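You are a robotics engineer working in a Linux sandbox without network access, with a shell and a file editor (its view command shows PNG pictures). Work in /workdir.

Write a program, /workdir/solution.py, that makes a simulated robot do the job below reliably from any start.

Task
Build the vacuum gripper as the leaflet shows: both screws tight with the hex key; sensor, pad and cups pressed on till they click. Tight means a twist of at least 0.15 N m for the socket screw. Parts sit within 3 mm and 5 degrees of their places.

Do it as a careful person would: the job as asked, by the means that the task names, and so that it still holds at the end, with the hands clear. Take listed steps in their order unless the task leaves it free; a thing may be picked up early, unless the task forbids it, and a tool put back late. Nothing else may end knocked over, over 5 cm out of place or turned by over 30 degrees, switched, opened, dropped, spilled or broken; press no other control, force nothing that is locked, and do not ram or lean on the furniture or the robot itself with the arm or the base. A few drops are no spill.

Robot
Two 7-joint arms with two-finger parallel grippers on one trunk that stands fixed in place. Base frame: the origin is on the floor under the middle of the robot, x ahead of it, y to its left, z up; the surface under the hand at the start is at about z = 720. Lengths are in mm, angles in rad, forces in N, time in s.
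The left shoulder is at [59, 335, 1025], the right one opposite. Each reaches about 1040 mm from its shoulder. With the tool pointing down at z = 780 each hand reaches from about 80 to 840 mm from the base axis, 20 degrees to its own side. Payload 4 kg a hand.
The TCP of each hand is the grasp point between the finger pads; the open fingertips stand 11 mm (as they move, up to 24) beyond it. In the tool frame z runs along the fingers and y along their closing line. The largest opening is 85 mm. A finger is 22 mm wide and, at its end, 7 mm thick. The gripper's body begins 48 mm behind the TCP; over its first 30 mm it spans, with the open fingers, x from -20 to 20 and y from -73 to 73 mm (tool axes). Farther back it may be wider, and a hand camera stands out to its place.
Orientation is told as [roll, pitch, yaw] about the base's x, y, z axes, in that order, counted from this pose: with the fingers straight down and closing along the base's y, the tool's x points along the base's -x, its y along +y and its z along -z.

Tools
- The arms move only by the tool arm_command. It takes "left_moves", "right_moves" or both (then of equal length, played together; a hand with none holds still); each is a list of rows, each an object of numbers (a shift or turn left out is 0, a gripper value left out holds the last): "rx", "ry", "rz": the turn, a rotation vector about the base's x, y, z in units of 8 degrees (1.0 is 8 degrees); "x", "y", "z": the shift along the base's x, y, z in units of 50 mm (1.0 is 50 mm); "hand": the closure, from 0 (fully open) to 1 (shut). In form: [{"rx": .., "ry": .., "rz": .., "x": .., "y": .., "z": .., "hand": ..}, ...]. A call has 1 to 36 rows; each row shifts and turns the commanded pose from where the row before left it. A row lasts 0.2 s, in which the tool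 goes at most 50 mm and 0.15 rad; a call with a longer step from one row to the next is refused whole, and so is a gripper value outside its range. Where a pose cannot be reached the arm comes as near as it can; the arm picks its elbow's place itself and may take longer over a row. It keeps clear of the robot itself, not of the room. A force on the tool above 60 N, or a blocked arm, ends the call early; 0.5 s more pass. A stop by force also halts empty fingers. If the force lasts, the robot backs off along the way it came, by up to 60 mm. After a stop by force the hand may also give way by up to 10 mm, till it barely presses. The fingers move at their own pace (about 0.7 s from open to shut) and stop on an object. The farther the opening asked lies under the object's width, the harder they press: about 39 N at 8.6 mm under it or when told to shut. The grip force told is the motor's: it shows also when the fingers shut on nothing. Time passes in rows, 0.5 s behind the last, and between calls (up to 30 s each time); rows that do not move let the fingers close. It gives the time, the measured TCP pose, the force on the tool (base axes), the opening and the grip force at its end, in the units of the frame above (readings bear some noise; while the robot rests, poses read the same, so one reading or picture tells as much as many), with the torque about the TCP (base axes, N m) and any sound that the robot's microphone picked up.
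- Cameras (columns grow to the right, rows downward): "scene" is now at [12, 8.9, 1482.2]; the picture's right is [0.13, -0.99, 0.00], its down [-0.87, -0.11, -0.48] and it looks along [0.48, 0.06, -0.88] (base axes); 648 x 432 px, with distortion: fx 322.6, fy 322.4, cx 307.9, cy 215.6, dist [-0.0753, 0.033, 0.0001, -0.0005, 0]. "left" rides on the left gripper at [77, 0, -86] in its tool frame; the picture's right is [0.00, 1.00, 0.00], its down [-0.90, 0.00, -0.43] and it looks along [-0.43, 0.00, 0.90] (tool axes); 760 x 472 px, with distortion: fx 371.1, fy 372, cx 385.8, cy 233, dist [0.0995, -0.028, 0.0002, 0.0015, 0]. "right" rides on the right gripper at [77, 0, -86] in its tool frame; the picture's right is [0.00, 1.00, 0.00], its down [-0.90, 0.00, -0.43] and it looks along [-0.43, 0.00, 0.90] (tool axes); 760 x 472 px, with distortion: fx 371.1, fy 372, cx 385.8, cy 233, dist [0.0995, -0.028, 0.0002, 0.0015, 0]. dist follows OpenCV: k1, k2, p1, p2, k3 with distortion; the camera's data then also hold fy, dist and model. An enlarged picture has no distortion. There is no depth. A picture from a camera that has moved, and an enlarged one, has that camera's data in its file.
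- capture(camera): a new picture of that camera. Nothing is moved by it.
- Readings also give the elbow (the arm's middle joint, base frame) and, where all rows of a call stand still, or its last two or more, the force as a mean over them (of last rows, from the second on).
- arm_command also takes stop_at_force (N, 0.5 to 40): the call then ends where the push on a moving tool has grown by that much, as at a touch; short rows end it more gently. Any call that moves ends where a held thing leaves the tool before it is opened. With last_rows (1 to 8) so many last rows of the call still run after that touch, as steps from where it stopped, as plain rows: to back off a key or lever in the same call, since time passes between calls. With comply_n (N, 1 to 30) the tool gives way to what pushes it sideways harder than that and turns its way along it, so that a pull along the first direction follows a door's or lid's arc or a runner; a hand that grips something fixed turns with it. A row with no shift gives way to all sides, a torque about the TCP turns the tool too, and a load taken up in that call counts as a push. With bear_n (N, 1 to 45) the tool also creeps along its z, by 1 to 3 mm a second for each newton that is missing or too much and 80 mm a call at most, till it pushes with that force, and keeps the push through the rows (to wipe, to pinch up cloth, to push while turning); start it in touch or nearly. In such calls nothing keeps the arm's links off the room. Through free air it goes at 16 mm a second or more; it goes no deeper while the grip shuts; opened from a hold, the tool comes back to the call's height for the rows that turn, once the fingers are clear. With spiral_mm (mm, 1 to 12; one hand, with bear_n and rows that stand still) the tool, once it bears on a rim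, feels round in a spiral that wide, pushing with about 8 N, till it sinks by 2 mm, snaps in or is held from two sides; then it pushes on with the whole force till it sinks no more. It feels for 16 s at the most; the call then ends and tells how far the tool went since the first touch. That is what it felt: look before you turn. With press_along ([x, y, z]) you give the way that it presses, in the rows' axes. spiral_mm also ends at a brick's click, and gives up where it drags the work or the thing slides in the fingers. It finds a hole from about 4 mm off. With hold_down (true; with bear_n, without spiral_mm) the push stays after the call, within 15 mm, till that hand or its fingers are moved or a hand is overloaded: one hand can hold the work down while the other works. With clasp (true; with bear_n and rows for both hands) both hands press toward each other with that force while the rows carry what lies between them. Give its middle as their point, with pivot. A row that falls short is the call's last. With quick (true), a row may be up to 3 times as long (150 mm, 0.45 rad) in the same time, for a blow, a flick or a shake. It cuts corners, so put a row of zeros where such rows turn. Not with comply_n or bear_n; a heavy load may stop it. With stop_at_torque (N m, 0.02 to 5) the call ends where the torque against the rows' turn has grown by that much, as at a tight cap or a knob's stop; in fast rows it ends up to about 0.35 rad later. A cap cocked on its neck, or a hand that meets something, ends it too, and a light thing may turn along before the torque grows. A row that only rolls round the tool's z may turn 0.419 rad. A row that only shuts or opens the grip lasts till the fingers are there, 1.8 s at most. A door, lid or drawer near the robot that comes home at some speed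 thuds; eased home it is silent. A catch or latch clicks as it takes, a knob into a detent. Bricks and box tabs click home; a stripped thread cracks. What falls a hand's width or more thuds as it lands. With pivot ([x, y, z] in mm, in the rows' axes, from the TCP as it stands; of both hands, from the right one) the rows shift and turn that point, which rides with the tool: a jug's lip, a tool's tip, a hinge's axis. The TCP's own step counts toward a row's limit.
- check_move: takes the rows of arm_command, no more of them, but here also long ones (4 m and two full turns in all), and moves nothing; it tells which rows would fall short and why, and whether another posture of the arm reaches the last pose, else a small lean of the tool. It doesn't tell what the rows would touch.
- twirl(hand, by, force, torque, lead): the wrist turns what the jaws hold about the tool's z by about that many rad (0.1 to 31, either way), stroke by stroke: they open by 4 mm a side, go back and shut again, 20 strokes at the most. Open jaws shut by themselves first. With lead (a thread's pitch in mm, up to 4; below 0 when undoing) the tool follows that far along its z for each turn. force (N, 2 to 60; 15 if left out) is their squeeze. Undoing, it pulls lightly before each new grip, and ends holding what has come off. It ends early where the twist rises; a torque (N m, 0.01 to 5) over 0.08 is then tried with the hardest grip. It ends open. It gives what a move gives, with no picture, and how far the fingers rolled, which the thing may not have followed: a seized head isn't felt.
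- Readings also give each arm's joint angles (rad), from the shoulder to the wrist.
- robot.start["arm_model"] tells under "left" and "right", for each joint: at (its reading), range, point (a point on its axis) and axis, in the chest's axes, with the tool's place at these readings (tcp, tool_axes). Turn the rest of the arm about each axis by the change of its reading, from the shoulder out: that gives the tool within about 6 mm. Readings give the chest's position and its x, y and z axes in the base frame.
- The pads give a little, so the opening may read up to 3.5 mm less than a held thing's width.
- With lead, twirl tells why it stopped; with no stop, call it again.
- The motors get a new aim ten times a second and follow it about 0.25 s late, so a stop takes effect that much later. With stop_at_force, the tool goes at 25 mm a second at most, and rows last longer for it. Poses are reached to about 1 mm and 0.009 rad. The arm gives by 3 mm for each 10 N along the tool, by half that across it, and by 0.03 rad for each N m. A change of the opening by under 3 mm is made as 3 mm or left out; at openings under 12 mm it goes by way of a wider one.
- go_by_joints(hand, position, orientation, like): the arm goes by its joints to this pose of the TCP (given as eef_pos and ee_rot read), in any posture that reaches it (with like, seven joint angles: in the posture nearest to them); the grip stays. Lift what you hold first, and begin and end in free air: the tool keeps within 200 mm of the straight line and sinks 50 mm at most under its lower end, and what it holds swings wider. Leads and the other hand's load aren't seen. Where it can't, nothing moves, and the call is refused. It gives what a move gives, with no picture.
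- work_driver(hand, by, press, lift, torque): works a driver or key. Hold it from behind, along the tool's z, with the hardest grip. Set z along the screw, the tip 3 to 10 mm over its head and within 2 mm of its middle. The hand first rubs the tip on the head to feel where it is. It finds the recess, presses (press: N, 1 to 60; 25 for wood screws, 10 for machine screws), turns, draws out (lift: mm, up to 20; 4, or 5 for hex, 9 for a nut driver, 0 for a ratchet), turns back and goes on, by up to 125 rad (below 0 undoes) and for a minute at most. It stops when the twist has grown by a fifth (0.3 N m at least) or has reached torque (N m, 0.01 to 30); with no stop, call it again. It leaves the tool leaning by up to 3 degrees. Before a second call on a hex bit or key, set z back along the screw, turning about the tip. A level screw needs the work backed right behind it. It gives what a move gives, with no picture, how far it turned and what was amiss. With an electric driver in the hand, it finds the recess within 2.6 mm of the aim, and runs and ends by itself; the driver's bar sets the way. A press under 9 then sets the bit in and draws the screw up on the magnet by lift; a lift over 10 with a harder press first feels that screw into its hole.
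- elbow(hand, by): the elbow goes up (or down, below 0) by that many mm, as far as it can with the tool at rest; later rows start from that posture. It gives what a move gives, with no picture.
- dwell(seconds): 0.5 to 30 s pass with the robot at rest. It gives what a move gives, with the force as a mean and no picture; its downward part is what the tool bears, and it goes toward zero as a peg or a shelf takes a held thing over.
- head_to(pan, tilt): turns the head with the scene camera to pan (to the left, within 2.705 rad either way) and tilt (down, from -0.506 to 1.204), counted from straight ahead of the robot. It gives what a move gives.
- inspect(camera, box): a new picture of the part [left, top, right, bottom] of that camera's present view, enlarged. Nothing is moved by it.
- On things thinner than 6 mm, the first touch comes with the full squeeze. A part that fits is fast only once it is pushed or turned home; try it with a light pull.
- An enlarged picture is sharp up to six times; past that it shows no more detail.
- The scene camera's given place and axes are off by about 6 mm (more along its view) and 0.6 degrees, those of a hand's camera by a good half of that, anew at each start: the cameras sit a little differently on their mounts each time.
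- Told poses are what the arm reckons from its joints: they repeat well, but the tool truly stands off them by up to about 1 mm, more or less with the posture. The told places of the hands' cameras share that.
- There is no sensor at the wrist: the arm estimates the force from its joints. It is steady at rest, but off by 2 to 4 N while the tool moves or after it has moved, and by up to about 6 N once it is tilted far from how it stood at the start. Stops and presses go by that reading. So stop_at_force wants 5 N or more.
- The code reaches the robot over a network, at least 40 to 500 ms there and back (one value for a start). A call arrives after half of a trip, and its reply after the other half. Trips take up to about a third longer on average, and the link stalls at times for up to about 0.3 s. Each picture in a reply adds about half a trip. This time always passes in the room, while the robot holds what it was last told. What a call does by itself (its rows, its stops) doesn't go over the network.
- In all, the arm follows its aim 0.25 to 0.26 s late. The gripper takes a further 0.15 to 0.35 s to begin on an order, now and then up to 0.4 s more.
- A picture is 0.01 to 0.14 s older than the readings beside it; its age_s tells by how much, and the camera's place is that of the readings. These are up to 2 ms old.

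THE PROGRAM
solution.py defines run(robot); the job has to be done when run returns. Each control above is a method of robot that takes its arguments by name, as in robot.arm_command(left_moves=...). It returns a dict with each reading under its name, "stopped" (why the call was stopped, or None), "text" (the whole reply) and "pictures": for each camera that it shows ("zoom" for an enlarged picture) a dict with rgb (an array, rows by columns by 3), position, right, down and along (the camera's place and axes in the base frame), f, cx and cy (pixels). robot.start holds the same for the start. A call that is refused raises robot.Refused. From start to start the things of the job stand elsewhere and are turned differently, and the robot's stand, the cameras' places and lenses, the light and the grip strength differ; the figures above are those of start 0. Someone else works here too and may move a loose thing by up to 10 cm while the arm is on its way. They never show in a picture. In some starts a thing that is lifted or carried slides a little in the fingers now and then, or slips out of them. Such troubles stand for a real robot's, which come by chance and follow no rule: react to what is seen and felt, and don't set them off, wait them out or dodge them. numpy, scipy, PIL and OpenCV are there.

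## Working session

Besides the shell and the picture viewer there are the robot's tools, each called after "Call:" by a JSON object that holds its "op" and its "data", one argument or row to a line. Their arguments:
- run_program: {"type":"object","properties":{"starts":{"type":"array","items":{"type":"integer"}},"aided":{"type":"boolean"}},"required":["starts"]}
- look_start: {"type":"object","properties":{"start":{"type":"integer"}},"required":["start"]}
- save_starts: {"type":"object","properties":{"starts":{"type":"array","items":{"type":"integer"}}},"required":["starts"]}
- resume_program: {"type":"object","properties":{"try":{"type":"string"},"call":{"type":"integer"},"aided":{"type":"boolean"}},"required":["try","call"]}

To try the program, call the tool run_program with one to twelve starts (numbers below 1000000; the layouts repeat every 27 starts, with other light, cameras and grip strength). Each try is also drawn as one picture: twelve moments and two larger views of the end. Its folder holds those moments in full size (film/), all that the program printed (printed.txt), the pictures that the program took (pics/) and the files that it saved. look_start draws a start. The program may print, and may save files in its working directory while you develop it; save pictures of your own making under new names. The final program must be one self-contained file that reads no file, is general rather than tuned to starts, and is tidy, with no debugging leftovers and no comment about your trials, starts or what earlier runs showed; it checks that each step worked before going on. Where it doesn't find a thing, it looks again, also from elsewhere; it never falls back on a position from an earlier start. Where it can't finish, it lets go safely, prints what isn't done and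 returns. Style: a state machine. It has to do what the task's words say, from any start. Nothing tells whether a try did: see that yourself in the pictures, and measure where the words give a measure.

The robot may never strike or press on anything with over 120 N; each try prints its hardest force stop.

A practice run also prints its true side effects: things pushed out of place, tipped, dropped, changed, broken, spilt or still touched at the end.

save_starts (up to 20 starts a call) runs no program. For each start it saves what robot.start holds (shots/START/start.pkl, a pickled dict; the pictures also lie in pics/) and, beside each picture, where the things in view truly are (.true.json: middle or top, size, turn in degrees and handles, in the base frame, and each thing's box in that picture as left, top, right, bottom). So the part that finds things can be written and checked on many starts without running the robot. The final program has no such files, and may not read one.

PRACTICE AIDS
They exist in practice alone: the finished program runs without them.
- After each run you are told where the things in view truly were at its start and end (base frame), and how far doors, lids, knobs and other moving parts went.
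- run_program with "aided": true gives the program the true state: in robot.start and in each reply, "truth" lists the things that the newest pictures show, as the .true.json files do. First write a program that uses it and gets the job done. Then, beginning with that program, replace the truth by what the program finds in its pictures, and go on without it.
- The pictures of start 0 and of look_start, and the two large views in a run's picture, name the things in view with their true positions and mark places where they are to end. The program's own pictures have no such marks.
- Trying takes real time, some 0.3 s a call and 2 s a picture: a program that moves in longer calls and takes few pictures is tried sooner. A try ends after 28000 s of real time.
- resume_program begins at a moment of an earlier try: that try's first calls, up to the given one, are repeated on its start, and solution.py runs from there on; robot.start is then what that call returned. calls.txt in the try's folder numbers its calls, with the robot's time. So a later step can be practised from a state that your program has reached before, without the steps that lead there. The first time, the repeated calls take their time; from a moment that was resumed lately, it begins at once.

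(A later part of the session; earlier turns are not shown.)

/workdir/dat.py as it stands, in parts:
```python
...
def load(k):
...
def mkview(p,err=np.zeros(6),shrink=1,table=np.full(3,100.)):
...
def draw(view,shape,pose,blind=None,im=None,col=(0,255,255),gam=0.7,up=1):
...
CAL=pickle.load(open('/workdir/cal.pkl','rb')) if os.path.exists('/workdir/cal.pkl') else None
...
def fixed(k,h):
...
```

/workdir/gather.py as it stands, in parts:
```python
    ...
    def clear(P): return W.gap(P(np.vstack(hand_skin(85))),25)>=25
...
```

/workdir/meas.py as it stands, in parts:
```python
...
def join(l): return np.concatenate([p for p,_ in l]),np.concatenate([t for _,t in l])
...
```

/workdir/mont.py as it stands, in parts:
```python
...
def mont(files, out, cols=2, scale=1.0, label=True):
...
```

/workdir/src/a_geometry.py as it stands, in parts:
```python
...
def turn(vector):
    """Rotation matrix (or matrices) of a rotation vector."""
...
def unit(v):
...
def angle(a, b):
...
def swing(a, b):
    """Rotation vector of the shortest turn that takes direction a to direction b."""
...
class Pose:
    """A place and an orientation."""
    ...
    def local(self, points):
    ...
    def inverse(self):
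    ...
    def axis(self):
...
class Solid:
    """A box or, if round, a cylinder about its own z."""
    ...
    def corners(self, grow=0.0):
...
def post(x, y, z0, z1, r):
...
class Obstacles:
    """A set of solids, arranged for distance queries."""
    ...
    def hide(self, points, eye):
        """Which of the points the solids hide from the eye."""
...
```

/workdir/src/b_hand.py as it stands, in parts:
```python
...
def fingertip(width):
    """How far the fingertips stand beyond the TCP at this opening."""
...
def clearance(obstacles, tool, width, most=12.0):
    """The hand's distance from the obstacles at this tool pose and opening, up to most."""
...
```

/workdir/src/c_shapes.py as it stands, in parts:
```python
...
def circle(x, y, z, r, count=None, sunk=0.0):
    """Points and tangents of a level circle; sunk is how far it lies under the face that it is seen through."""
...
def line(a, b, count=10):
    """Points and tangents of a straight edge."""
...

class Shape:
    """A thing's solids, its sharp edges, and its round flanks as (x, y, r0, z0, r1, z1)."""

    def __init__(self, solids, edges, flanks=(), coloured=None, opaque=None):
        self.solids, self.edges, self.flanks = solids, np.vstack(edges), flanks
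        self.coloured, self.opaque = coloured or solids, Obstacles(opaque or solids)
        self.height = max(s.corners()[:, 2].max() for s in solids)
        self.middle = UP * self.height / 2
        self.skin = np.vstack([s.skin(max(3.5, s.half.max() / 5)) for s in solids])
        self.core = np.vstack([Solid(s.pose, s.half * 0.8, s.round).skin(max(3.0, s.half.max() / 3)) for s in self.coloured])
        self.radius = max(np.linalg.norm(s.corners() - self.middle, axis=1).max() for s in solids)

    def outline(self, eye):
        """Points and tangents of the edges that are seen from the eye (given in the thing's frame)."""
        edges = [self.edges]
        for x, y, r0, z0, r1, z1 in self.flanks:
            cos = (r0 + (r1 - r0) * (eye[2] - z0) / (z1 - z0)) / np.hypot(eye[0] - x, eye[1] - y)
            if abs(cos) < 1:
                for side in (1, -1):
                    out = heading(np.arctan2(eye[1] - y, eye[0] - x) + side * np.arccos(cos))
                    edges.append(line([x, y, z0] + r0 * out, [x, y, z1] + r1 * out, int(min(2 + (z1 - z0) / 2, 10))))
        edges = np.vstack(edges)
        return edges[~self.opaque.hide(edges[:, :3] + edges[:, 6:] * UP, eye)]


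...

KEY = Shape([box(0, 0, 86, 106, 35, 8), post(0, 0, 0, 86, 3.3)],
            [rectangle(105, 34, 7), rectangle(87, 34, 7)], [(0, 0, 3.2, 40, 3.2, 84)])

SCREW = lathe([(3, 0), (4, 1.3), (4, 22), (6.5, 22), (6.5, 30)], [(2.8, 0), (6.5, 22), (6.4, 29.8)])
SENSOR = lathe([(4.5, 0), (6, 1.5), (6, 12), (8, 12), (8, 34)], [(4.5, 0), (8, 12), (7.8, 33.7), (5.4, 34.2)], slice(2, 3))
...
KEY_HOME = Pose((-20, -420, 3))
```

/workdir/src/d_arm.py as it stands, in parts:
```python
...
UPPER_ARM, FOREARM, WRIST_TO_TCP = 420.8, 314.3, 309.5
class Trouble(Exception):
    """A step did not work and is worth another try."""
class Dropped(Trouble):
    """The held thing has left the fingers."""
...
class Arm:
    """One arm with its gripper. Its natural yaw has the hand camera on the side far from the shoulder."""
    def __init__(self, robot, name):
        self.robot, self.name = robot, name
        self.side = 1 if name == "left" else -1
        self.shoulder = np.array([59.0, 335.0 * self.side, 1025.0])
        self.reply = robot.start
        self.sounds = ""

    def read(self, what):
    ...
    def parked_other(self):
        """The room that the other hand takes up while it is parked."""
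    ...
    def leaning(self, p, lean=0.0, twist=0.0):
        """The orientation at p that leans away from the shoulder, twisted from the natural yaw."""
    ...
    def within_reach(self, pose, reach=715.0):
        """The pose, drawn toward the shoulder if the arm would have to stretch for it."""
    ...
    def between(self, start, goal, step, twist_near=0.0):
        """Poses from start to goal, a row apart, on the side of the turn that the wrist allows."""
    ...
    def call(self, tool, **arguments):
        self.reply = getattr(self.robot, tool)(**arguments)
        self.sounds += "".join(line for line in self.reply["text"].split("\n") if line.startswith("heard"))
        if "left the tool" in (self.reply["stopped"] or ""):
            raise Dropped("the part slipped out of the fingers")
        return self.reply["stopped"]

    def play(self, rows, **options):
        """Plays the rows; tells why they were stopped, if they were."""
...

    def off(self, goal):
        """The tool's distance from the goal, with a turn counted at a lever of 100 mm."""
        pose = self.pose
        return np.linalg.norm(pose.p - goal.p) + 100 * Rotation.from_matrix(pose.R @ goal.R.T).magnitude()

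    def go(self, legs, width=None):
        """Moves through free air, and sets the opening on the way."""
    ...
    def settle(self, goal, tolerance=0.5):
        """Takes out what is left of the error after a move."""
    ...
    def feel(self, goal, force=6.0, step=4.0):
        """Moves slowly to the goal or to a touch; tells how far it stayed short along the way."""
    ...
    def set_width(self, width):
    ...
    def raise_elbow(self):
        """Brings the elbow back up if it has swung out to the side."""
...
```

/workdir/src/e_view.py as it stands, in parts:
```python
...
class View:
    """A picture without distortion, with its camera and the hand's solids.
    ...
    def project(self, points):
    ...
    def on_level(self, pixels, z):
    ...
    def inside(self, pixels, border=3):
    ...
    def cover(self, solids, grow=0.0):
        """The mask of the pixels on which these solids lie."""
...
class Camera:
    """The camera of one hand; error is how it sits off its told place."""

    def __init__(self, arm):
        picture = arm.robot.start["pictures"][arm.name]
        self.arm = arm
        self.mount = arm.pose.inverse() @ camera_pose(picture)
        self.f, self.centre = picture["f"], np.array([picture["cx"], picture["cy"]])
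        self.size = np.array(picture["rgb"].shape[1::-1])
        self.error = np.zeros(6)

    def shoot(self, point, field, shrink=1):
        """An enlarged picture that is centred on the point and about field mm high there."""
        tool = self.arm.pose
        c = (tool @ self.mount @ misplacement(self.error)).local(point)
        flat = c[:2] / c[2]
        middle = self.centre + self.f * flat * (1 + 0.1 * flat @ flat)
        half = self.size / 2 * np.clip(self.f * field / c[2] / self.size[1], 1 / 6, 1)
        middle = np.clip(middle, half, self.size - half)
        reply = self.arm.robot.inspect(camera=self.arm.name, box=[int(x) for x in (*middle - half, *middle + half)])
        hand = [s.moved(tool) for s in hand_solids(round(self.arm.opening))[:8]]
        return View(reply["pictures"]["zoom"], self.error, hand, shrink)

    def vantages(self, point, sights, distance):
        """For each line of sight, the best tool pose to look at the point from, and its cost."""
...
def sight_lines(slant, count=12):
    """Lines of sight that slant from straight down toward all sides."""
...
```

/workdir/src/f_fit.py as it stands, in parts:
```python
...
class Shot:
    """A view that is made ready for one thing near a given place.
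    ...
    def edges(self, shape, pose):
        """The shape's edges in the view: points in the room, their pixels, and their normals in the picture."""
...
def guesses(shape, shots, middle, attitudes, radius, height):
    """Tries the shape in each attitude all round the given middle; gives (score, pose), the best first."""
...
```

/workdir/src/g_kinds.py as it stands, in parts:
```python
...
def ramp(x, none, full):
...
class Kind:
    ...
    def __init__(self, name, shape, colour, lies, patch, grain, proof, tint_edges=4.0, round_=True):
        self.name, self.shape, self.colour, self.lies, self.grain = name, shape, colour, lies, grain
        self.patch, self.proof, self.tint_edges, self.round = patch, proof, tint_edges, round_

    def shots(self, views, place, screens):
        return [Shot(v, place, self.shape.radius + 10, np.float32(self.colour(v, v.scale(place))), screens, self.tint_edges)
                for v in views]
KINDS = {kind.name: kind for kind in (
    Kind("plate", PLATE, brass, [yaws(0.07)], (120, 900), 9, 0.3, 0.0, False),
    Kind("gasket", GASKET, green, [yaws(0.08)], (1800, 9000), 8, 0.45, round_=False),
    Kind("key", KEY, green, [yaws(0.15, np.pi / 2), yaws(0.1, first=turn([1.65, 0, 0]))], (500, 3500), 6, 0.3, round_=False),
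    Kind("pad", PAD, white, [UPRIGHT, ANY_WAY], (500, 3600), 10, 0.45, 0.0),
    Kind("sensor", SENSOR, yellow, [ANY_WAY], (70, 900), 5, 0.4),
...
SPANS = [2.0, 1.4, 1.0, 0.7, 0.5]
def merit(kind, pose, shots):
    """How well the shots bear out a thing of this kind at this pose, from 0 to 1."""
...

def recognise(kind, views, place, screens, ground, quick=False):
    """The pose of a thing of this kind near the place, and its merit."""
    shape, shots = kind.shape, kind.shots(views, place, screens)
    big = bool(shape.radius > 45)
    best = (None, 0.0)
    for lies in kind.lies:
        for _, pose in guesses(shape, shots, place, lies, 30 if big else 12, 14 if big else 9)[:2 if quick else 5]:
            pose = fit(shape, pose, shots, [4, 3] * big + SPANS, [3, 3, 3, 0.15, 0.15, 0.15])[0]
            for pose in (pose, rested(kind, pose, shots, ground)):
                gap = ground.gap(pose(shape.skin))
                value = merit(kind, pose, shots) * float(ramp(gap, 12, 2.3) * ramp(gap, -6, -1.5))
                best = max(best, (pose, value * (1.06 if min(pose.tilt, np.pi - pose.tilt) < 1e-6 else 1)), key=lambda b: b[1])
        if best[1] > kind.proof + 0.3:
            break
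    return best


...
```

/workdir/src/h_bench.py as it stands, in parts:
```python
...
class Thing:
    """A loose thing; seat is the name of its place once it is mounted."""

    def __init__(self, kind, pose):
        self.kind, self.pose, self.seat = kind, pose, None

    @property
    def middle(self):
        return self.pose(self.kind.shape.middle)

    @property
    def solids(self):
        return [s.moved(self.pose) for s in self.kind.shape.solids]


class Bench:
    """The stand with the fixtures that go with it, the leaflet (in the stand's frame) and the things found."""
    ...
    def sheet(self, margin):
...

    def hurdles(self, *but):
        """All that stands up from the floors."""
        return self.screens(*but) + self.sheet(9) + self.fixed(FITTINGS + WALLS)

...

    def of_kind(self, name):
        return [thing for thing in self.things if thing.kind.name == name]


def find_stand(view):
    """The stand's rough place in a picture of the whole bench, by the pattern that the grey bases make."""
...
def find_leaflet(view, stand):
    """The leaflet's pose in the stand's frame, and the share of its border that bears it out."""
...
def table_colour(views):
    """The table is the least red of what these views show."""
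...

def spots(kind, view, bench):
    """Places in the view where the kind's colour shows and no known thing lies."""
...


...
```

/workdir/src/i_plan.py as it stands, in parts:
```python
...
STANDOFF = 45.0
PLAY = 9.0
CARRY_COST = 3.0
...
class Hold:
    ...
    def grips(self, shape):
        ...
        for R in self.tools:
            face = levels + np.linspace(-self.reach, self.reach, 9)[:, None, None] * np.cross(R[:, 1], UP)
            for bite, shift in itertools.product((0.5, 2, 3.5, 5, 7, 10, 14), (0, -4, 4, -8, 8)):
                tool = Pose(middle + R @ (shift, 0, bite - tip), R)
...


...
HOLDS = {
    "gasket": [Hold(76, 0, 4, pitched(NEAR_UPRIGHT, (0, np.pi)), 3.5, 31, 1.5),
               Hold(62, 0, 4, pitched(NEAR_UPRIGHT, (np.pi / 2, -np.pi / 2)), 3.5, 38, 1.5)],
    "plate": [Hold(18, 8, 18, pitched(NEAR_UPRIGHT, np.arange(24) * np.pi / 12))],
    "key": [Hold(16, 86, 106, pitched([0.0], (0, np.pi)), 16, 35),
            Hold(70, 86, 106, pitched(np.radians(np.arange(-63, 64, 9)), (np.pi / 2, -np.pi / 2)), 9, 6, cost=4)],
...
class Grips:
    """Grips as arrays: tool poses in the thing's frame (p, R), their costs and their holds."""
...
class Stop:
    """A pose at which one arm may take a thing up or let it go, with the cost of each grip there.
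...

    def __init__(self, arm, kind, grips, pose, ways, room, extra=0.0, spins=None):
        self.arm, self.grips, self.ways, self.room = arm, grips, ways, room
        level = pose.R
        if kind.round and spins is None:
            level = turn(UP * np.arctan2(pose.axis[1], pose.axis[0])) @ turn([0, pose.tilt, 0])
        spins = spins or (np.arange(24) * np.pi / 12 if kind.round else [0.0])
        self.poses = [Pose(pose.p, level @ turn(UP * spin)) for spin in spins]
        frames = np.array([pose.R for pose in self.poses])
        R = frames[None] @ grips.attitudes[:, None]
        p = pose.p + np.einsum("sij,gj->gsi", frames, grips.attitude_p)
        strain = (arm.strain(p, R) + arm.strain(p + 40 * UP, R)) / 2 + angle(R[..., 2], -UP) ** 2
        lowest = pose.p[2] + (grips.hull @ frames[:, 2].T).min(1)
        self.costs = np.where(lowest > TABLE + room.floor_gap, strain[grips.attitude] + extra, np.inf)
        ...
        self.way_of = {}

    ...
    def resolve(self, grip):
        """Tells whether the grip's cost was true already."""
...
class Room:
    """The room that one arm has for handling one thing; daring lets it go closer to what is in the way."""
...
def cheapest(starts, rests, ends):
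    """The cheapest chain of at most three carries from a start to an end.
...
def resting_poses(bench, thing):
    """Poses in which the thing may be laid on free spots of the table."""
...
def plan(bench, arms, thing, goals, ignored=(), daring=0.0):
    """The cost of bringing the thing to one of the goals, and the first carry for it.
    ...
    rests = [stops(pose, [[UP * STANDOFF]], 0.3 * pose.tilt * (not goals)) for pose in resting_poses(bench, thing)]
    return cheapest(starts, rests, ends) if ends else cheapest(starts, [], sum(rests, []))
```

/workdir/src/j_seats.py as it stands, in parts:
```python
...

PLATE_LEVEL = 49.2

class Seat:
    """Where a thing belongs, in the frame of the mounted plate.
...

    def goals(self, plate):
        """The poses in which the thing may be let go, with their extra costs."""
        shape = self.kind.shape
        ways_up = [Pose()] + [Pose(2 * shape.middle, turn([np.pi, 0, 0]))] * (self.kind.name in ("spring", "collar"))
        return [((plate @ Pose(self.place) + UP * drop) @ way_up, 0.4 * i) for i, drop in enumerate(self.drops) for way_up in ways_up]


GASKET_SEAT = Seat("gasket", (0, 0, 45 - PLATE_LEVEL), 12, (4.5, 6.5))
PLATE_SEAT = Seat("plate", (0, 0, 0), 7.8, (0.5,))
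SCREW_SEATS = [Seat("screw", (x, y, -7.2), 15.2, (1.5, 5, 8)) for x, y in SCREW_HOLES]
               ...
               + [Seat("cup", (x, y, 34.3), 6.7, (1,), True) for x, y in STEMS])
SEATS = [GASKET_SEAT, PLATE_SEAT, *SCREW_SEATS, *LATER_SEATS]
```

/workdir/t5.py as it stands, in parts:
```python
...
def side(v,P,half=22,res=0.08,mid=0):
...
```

View /workdir/v/a.png

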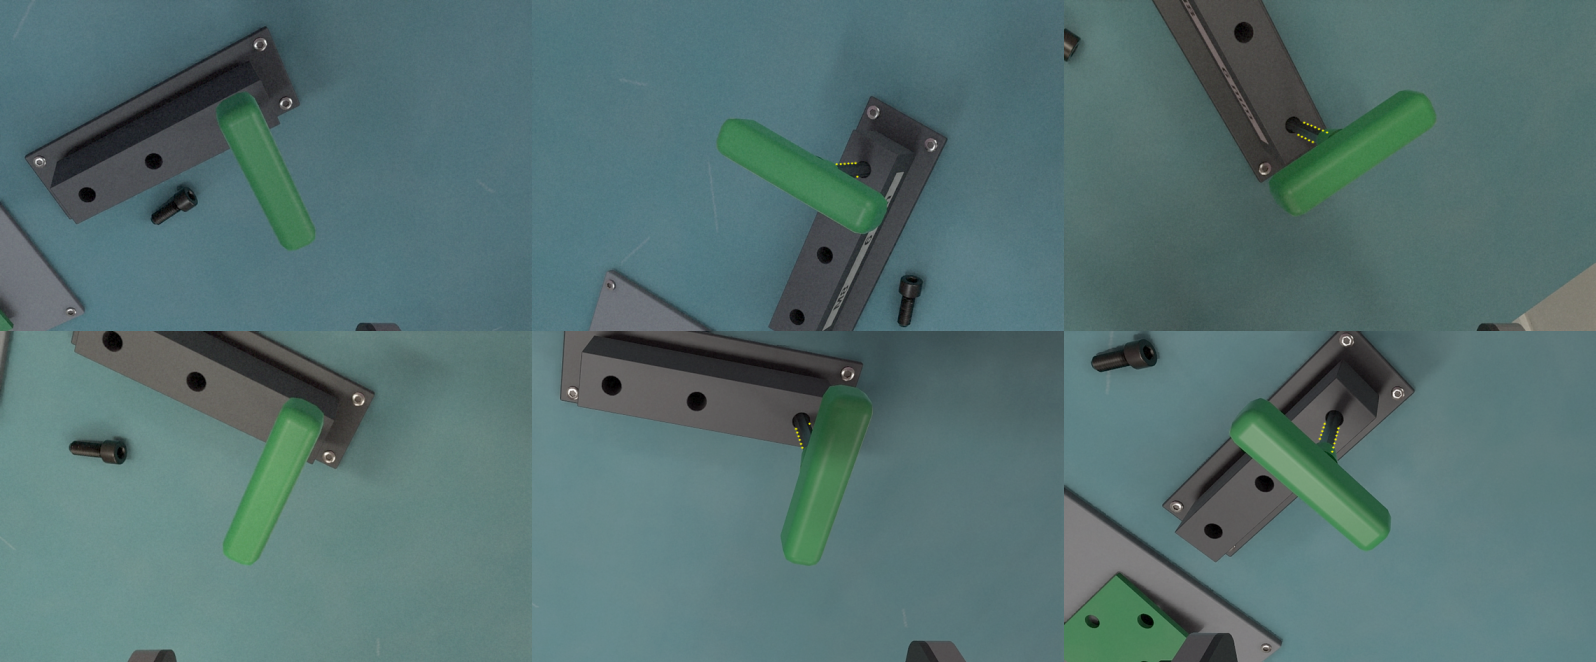

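```bash
cd /workdir; grep -n -B8 -A8 work_driver runs/011_start0/solution.py | head -60; python3 - <<'EOF'
s=open('/workdir/src/c_shapes.py').read()
old=s[s.index("class Shape:"):s.index("        self.coloured, self.opaque =")]
new='''def silhouette(corners, eye):
    """Points and tangents of the outline of a convex body."""
    R = turn(swing(UP, corners.mean(0) - eye))
    seen = (corners - eye) @ R
    ring = corners[cv2.convexHull(np.float32(seen[:, :2] / seen[:, 2:]), returnPoints=False).ravel()]
    return [line(a, b, int(1 + np.linalg.norm(b - a) / 3)) for a, b in zip(ring, np.roll(ring, 1, 0))]


def bevelled(solid, bevel):
    """The corners of a box with bevelled edges."""
    return np.vstack([Solid(solid.pose, solid.half - bevel * (1 - axis)).corners() for axis in np.eye(3)])


class Shape:
    """A thing's solids, its sharp edges, its round flanks as (x, y, r0, z0, r1, z1) and the corners of a convex part."""

    def __init__(self, solids, edges, flanks=(), coloured=None, opaque=None, convex=None):
        self.solids, self.edges, self.flanks, self.convex = solids, np.vstack(edges), flanks, convex
'''
s=s.replace(old,new)
s=s.replace('''        return edges[~self.opaque.hide(edges[:, :3] + edges[:, 6:] * UP, eye)]
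''','''        edges = edges[~self.opaque.hide(edges[:, :3] + edges[:, 6:] * UP, eye)]
        return edges if self.convex is None else np.vstack([edges, *silhouette(self.convex, eye)])
''')
old=s[s.index("KEY = Shape("):s.index("SCREW = lathe")]
new='''HANDLE = box(0, 0, 86, 106, 35, 8)
KEY = Shape([HANDLE, post(0, 0, 0, 76, 3.3), post(0, 0, 76, 86, 6)], [circle(0, 0, 0, 3.2, 8)], [(0, 0, 3.2, 1, 3.2, 35), (0, 0, 3.2, 35, 3.2, 70)],
            [HANDLE], convex=bevelled(HANDLE, 4))

'''
s=s.replace(old,new)
open('/workdir/src/c_shapes.py','w').write(s)
EOF
cat > t18.py <<'EOF'
from dat import *
DD={}
for k in K:
    D=load(k); DD[k]=[mkview(p,CAL[k]['right'][2],1,REF[k,'right']) for p in D['shots'] if p['tag'][0]=='key']
kind=KINDS['key']
for hx,hy,hz,c in ((35,8,10,3),(35,8,10,3.5),(35,8,10,4.5),(35,8,10,5),(35,8,9,4),(35,8,9,3),(35.5,8,10,4),(34.5,8,10,4),(35,8,10,4)):
  KEY.convex=bevelled(box(0,0,106-2*hz,106,hx,hy),c); out=[]; ims=[]
  for k in K:
    tall,allf=fixed(k,'right'); S=Pose(CAL[k]['right'][0]); V=DD[k]
    home=S@KEY_HOME; sh=kind.shots(V,home(UP*96),tall)
    Q,share,n=fit(KEY,home,sh,[6,4,3]+SPANS,[2,2,2,.05,.05,.3])
    out.append([*home.local(Q(UP*96)),*np.degrees([Q.tilt,Q.yaw]),share])
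    if k<3: ims+=[draw(v,KEY,Q) for v in V]
  print(hx,hy,hz,c,np.round(np.mean(out,0),2),np.round(np.std(out,0),2))
mont(ims,'v/a.png',3,.7)
EOF
python3 t18.py
```

```text
4-def run(robot):
5-    b=B(robot); h='right'
6-    b.upd(robot.arm_command(right_moves=[{}]))
7-    S=np.array([645.2,-30.6,720])
8-    def look(P,mag,name=None,h='right'):
9-        b.zoom(h,mag,pix(b,h,P))
10-        if name: truth(robot.capture(camera='scene'),name)
11-    u=lambda a:np.array([np.cos(a),np.sin(a),0])
12:    r=b.upd(robot.work_driver(hand=h,by=90,press=10,lift=5,torque=0.4)); say(r,h); print(list(r)[:6])
13-    p,Rm=b.pose(h); b.go(h,p+Z*40,v=10); R=rot(np.pi); k=np.array([625.2,-450.9,829-24+ext(16)])
14-    b.go(h,k+Z*90,R); b.go(h,k+Z*45,R,still=2); fine(b,h,k+Z*40,R); say(b.go(h,k-Z*3,R,v=4,stop_at_force=6),h); b.grip(h,op(36)); b.go(h,k+Z*90,R)
15-    def vpick(h,c,yaw,w,z,pitch=0):
16-        R=rot(yaw,pitch); g=np.array([c[0],c[1],z])-R[:,2]*ext(w)
17-        b.go(h,b.pose(h)[0]*[1,1,0]+Z*880); b.go(h,g*[1,1,0]+Z*880,R,hand=op(w+10)); b.go(h,g+Z*20,R,still=2); fine(b,h,g,R); r=b.grip(h,1)
18-        b.go(h,g*[1,1,0]+Z*870,R); return R
19-    # sensor
20-    yaw=np.radians(64); vpick('left',np.array([568,305,0])+u(yaw)*10,yaw+np.pi,16,721.5)
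35 8 10 3 [-1.000e-01  1.000e-02  9.508e+01  1.200e+00  4.000e-02  6.100e-01] [0.61 0.74 0.86 0.63 0.29 0.08]
35 8 10 3.5 [ 1.500e-01 -1.000e-02  9.565e+01  1.130e+00 -3.000e-02  6.700e-01] [0.47 0.72 0.87 0.65 0.31 0.07]
35 8 10 4.5 [ 2.000e-01  4.000e-02  9.669e+01  7.900e-01 -1.200e-01  7.600e-01] [0.48 0.69 0.95 0.5  0.32 0.06]
35 8 10 5 [ 1.200e-01  6.000e-02  9.707e+01  8.400e-01 -5.000e-02  7.000e-01] [0.59 0.71 0.97 0.51 0.31 0.04]
35 8 9 4 [ 2.000e-01  7.000e-02  9.598e+01  9.300e-01 -7.000e-02  7.500e-01] [0.55 0.68 0.88 0.51 0.31 0.06]
35 8 9 3 [ 1.90e-01 -1.00e-02  9.51e+01  9.80e-01 -3.00e-02  7.10e-01] [0.5  0.7  0.89 0.73 0.31 0.07]
35.5 8 10 4 [ 2.900e-01  0.000e+00  9.611e+01  1.080e+00 -2.000e-02  7.400e-01] [0.62 0.71 0.94 0.81 0.34 0.08]
34.5 8 10 4 [6.000e-02 1.000e-02 9.632e+01 1.050e+00 7.000e-02 7.400e-01] [0.55 0.67 1.01 0.62 0.36 0.08]
35 8 10 4 [ 2.700e-01  1.000e-02  9.617e+01  9.100e-01 -3.000e-02  7.600e-01] [0.41 0.69 0.89 0.49 0.33 0.1 ]
```

View /workdir/v/a.png

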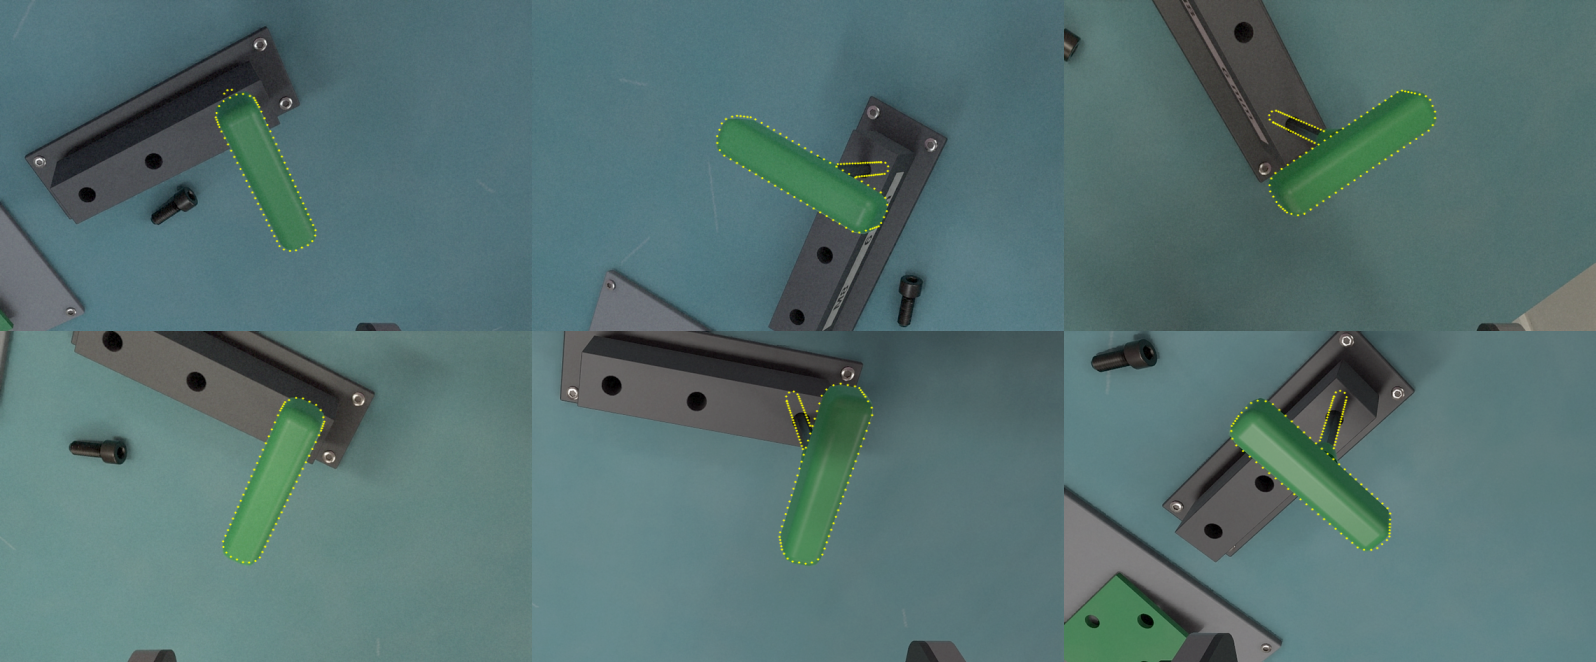

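```bash
cd /workdir; grep -n -B12 -A6 work_driver runs/010_start0/solution.py | head -40; cat runs/010_start0/printed.txt | cut -c1-220 | head -24; tail -12 runs/010_start0/calls.txt | cut -c1-200
```

```text
10-        if name: truth(robot.capture(camera='scene'),name)
11-    R=rot(np.pi); k=np.array([625.2,-450.9,829-24+ext(16)])
12-    b.go(h,[600,-100,920],R); b.go(h,k+Z*80,R,hand=op(36)); b.go(h,k+Z*10,R,still=2); fine(b,h,k,R); say(b.grip(h,1),h)
13-    b.go(h,k+Z*100,R,v=20,still=2); look(k-Z*0,1.5); 
14-    p0=b.pose(h)[0]
15-    b.go(h,[520,-250,930],R); b.go(h,[520,-250,840],R,still=2); say(b.go(h,[520,-250,815],R,v=2,stop_at_force=6),h)
16-    L=b.pose(h)[0][2]-720; print('key length below tcp',L)
17-    b.go(h,[520,-250,930],R)
18-    t=np.array([624.2,-30.6,792+6+L])
19-    b.go(h,t+Z*30,R,still=2); fine(b,h,t,R); look(t-Z*L,3)
20-    for i in range(3):
21-        t0=time.time()
22:        r=b.upd(robot.work_driver(hand=h,by=90,press=10,lift=5,torque=0.4)); say(r,h); print('real',time.time()-t0, r['right_joint angles'])
23-        look(b.pose(h)[0]-Z*L,3,'socket screw')
24-        p,Rm=b.pose(h); tip=p+Rm[:,2]*L
25-        if 'reached' in r['text'] or 'grown' in r['text']: break
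26-    b.save()
grip right 1 16.0 39.1 [-0.2, -1.7, -0.2] 114.0
   >> 114.0 [625.0, -451.3, 829.7] [0.004, 0.0, 3.135] F [-0.2, -1.7, -0.2] T [0.35, 0.1, -0.13] op 16.0 39.1 | None | []
go right [ 520 -250  815] err [-0.6  0.1 10.8] F [0.1, -0.1, -0.1] stopped in row 10 (right hand): the force on the tool changed by as much as was  [0.059, 0.648, -0.168, 1.74, 0.143, 0.766, -0.293]
   >> 122.4 [519.4, -249.9, 825.8] [-0.002, -0.002, -3.14] F [0.1, -0.1, -0.1] T [0.07, 0.18, 0.01] op 16.0 38.4 | stopped in row 10 (right hand): the force on the tool changed by as much as was asked; the commanded pose
key length below tcp 105.79999999999995
   >> 187.2 [623.1, -31.3, 895.8] [0.004, -0.003, 1.19] F [0.7, -0.8, -1.7] T [0.17, 0.15, -0.05] op 16.0 38.4 | None | ['turned: 11.24']
real 70.0659556388855 [0.485, 0.911, 0.003, 0.908, -0.007, 1.323, -2.431]
   truth [([667.0, -264.0, 731.0], 57.0, 81), ([624.0, -30.0, 775.0], -86.0, 0)]
   >> 236.1 [623.0, -30.4, 897.1] [0.005, -0.004, 0.99] F [1.3, -1.7, -1.0] T [0.37, 0.21, 0.09] op 16.0 38.7 | None | ['turned: 10.21']
real 63.73726797103882 [0.426, 0.92, -0.15, 0.899, 0.117, 1.33, -2.698]
   truth [([667.0, -264.0, 731.0], 57.0, 81), ([624.0, -30.0, 773.0], -38.0, 0)]
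   >> 290.0 [622.3, -30.0, 895.1] [-0.002, 0.004, 1.428] F [-1.5, -1.7, -2.1] T [0.21, -0.13, -0.17] op 16.0 38.8 | None | ['turned: 12.514']
real 68.11643433570862 [0.318, 0.96, -0.469, 0.895, 0.393, 1.36, -2.402]
   truth [([667.0, -264.0, 731.0], 57.0, 81), ([624.0, -30.0, 770.0], -13.0, 0)]
95 129.5 s arm_command
96 130.3 s arm_command
97 130.5 s inspect
98 187.2 s work_driver
99 187.4 s inspect
100 187.6 s capture
101 236.1 s work_driver
102 236.2 s inspect
103 236.5 s capture
104 290.0 s work_driver
105 290.2 s inspect
106 290.4 s capture
```

```bash
cd /workdir; python3 - <<'EOF'
s=open('/workdir/src/d_arm.py').read()
s=s.replace('''        self.sounds = ""
''','''        self.sounds, self.at_rest = "", True
''')
s=s.replace('''        self.reply = getattr(self.robot, tool)(**arguments)
''','''        self.reply = getattr(self.robot, tool)(**arguments)
        self.at_rest = tool == "dwell"
''')
s=s.replace('''    def off(self, goal):''','''    def rest(self):
        """Waits till the last move has died away."""
        if not self.at_rest:
            self.call("dwell", seconds=0.5)

    def off(self, goal):''')
open('/workdir/src/d_arm.py','w').write(s)
s=open('/workdir/src/e_view.py').read()
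s=s.replace('''        self.error = np.zeros(6)
''','''        self.error, self.table = np.zeros(6), np.full(3, 100.0)
''')
s=s.replace('''        tool = self.arm.pose
        c = (tool''','''        self.arm.rest()
        tool = self.arm.pose
        c = (tool''')
s=s.replace("self.error, hand, shrink)","self.error, hand, shrink, self.table)")
s=s.replace('''    """The camera of one hand; error is how it sits off its told place."""''','''    """The camera of one hand; error is how it sits off its told place, table is the table's colour in it."""''')
open('/workdir/src/e_view.py','w').write(s)

s=open('/workdir/src/g_kinds.py').read()
s=s.replace('''        self.patch, self.proof, self.tint_edges, self.round = patch, proof, tint_edges, round_
''','''        self.patch, self.proof, self.tint_edges, self.round = patch, proof, tint_edges, round_
        self.big = bool(shape.radius > 45)
        self.field, self.shrink = max(64, 2.3 * shape.radius + 25), 1 if self.big else 2
''')
old=s[s.index("def recognise("):]
new='''def recognise(kind, views, place, bench, *but, quick=False):
    """The pose of a thing of this kind near the place, and its merit; but are things to be left out of account."""
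    shape, shots, ground = kind.shape, kind.shots(views, place, bench.screens(*but)), bench.obstacles(*but)
    best = (None, 0.0)
    for lies in kind.lies:
        for _, pose in guesses(shape, shots, place, lies, *((30, 14) if kind.big else (12, 9)))[:2 if quick else 5]:
            free = fit(shape, pose, shots, [4, 3] * kind.big + SPANS, [3, 3, 3, 0.15, 0.15, 0.15])[0]
            for pose, favour in [(free, 1.0), *((flat, 1.12) for flat in rested(kind, free, shots, bench))]:
                gap = ground.gap(pose(shape.skin))
                value = favour * merit(kind, pose, shots) * float(ramp(gap, 12, 2.3) * ramp(gap, -6, -1.5))
                best = max(best, (pose, value), key=lambda b: b[1])
        if best[1] > kind.proof + 0.3:
            break
    return best


def rested(kind, pose, shots, bench):
    """The pose as it is if the thing stands flat on the floor under it; none unless it nearly does."""
    shape, level = kind.shape, UP * np.sign(pose.axis[2])
    R = turn(swing(pose.axis, level)) @ pose.R
    middle = pose(shape.middle)
    flat = np.array([*middle[:2], bench.floor_under(middle) + shape.middle[2]])
    if angle(pose.axis, level) > 0.4 or abs(flat[2] - middle[2]) > 5:
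        return []
    return [fit(shape, Pose(flat - R @ shape.middle, R), shots, SPANS[1:], [3, 3, 0, 0, 0, 0.1])[0]]


'''
s=s.replace(old,new)
open('/workdir/src/g_kinds.py','w').write(s)

s=open('/workdir/src/h_bench.py').read()
s=s.replace('''    def hurdles(self''','''    def floor_under(self, point):
        at = self.stand.local(point)
        return TABLE + max([2 * b.half[2] for b in BASES if (abs(at - b.pose.p) < b.half)[:2].all()] or [0])

    def hurdles(self''')
s=s.replace('''    """A loose thing; seat is the name of its place once it is mounted."""

    def __init__(self, kind, pose):
        self.kind, self.pose, self.seat = kind, pose, None
''','''    """A thing that is to be handled. sure is false once it may have moved; seat is set once it is mounted."""

    def __init__(self, kind, pose):
        self.kind, self.pose, self.sure, self.seat = kind, pose, True, None
''')
s=s.replace('''    def of_kind(self, name):
        return [thing for thing in self.things if thing.kind.name == name]
''','''    def of_kind(self, kind):
        return [thing for thing in self.things if thing.kind is kind]
''')
old=s[s.index("def spots("):]
new='''def spots(kind, view, bench, thorough):
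    """Places in the view where the kind's colour shows; unless thorough, not on any known thing."""
    scale = view.scale(view.on_level(view.size / 2, TABLE))
    others = [thing for thing in bench.things if thorough and thing.kind is not kind]
    known = view.hand + bench.screens(*others) + bench.fixed(BOLTS + [STAND_LABEL]) * (kind.colour is wiry)
    mask = np.uint8((kind.colour(view, scale) > 0.5) & ~view.cover(known, 2.0))
    disc = cv2.getStructuringElement(cv2.MORPH_ELLIPSE, (int(kind.grain * scale) | 1,) * 2)
    mask = cv2.morphologyEx(cv2.morphologyEx(mask, cv2.MORPH_CLOSE, disc), cv2.MORPH_OPEN, disc)
    _, _, stats, centres = cv2.connectedComponentsWithStats(mask)
    ground, places = bench.obstacles(), []
    for area, centre in zip(stats[1:, 4] / scale ** 2, centres[1:]):
        if kind.patch[0] < area < kind.patch[1]:
            ray = np.array([view.on_level(centre, z) for z in np.arange(TABLE + 110, TABLE - 4, -2)])
            level = ray[ground.hide(ray, view.pose.p).argmax(), 2]
            places.append(view.on_level(centre, level + 3 + min(kind.shape.middle[2], 20 if kind.big else 8)))
    return places


def sightings(kind, views, bench, thorough):
    """Where things of this kind seem to lie in these views, as (merit, place), the likeliest first."""
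    found = []
    for view in views:
        for place in spots(kind, view, bench, thorough):
            pose, value = recognise(kind, [view], place, bench, quick=True)
            found.append((value, pose(kind.shape.middle) if value > kind.proof else place))
    found.sort(key=lambda f: -f[0])
    return [f for i, f in enumerate(found) if all(np.linalg.norm((f[1] - g[1])[:2]) > 11 for g in found[:i])]


'''
s=s.replace(old,new)
open('/workdir/src/h_bench.py','w').write(s)

s=open('/workdir/src/i_plan.py').read()
s=s.replace("itertools.product((0.5, 2, 3.5, 5, 7, 10, 14), (0, -4, 4, -8, 8))","itertools.product((0.5, 2, 3.5, 6, 10), (0,) if shape is PLATE else (0, -4.5, 4.5, -8, 8))")
s=s.replace('''        strain = (arm.strain(p, R) + arm.strain(p + 40 * UP, R)) / 2 + angle(R[..., 2], -UP) ** 2
''','''        lean = angle(R[..., 2], -UP)
        strain = (arm.strain(p, R) + arm.strain(p + 40 * UP, R)) / 2 + lean ** 2 + (np.maximum(lean - 0.85, 0) / 0.17) ** 2
''')
s=s.replace('''pose, ways, room, extra=0.0, spins=None):''','''pose, ways, room, extra=0.0):''')
s=s.replace('''        level = pose.R
        if kind.round and spins is None:
            level = turn(UP * np.arctan2(pose.axis[1], pose.axis[0])) @ turn([0, pose.tilt, 0])
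        spins = spins or (np.arange(24) * np.pi / 12 if kind.round else [0.0])
        self.poses = [Pose(pose.p, level @ turn(UP * spin)) for spin in spins]
''','''        level = turn(UP * np.arctan2(pose.axis[1], pose.axis[0])) @ turn([0, pose.tilt, 0])
        self.poses = [Pose(pose.p, R) for R in level @ turn(np.arange(24)[:, None] * UP * np.pi / 12)] if kind.round else [pose]
''')
s=s.replace('''    return cheapest(starts, rests, ends) if ends else cheapest(starts, [], sum(rests, []))
''','''    return cheapest(starts, rests, ends) if ends else cheapest(starts, [], sum(rests, []))


def best_visit(bench, arm, thing, grips, goals, daring=0.0):
    """The best visit of this arm to one of the goals with one of these grips, or None."""
    room = Room(bench, arm, thing, daring=daring)
    stops = [Stop(arm, thing.kind, Grips(grips), pose, [[UP * STANDOFF]], room, extra) for pose, extra in goals]
    while True:
        stop = min(stops, key=lambda stop: stop.least.min())
        grip = stop.least.argmin()
        if np.isinf(stop.least[grip]):
            return None
        if stop.resolve(grip):
            return stop.visit(grip)
''')
open('/workdir/src/i_plan.py','w').write(s)

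s=open('/workdir/src/j_seats.py').read()
s=s.replace('''        ways_up = [Pose()] + [Pose(2 * shape.middle, turn([np.pi, 0, 0]))] * (self.kind.name in ("spring", "collar"))
        return [((plate @ Pose(self.place) + UP * drop) @ way_up, 0.4 * i) for i, drop in enumerate(self.drops) for way_up in ways_up]
''','''        alike = [Pose()]
        if self.kind.name in ("spring", "collar"):
            alike.append(Pose(2 * shape.middle, turn([np.pi, 0, 0])))
        if self.kind.name == "key":
            alike.append(Pose(R=turn(np.pi * UP)))
        return [((self.pose(plate) + UP * drop) @ way, 0.4 * i) for i, drop in enumerate(self.drops) for way in alike]
''')
s=s.replace('''    def goals(self''','''    def pose(self, plate):
        return plate @ Pose(self.place)

    def goals(self''')
s=s.replace('''SEATS = [GASKET_SEAT''','''KEY_SEAT = Seat("key", KEY_HOME.p - UP * PLATE_LEVEL, 33, (3,))
SEATS = [GASKET_SEAT''')
open('/workdir/src/j_seats.py','w').write(s)
EOF
cat > src/k_hand.py <<'EOF'
# ---------------------------------------------------------------------------------------------
# A hand's skills
# ---------------------------------------------------------------------------------------------

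CLUTTER = box(0, 0, 0, 28, 900, 900)
CALIBRATION_VIEWS = ((0, 0.45, 230, 0.4), (1.6, 0.35, 200, 0), (2.4, 0.3, 260, 0),
                     (0, 0.3, 230, -0.4), (-1.6, 0.35, 200, 0), (-2.4, 0.3, 260, 0))
PRESS_LIMIT = 52.0
TIGHT_TORQUE = 0.4


class Hand:
    """An arm with its camera.

    held is the thing in the fingers, grip its pose in the tool frame, hold the faces that it is held by.
    stand and plate are the poses of the stand and the mounted plate as this hand measures them.
    """

    def __init__(self, robot, name):
        self.arm = Arm(robot, name)
        self.camera = Camera(self.arm)
        self.bench = self.other = self.stand = self.plate = None
        self.held = self.grip = self.hold = None
        self.parked = False

    # Moving about

    def park(self):
        if not self.parked:
            self.move(self.arm.parking, STROKE)
            self.parked = True

    def travel(self, goal, width=None):
        """Goes to the goal round all that is known to be in the way, once the other hand is parked."""
        self.other.park()
        self.parked = False
        self.move(goal, width)

    def move(self, goal, width):
        arm, start = self.arm, self.arm.pose
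        route = [goal]
        if self.bench:
            obstacles = self.surroundings()
            ends = [(pose.p, self.gap(obstacles, pose, width or arm.opening)) for pose in (start, goal)]
            routes = [[goal]] + [[arm.within_reach(Pose((end.p[0] - back, end.p[1], max(end.p[2], TABLE + height)), end.R))
                                  for end in (start, goal)] + [goal]
                                 for back in (0, 70) for height in (90, 120, 160, 200, 250)]
            least = np.inf
            for candidate in routes:
                risk = self.risk(candidate, obstacles, ends, width or arm.opening, least)
                least, route = min((least, route), (risk, candidate), key=lambda r: r[0])
                if least <= 0:
                    break
            if least > 18:
                raise Trouble("there is no free way")
        arm.go([(pose, 35 if self.held else 45) for pose in route], width)
        arm.raise_elbow()

    def surroundings(self):
        bench = self.bench
        return Obstacles(bench.hurdles(self.held) + bench.fixed([CLUTTER]) + [self.arm.parked_other()])

    def gap(self, obstacles, tool, width, most=25.0):
        gap = clearance(obstacles, tool, width, most)
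        return min(gap, obstacles.gap((tool @ self.grip)(self.held.kind.shape.skin), most)) if self.held else gap

    def risk(self, route, obstacles, ends, width, enough):
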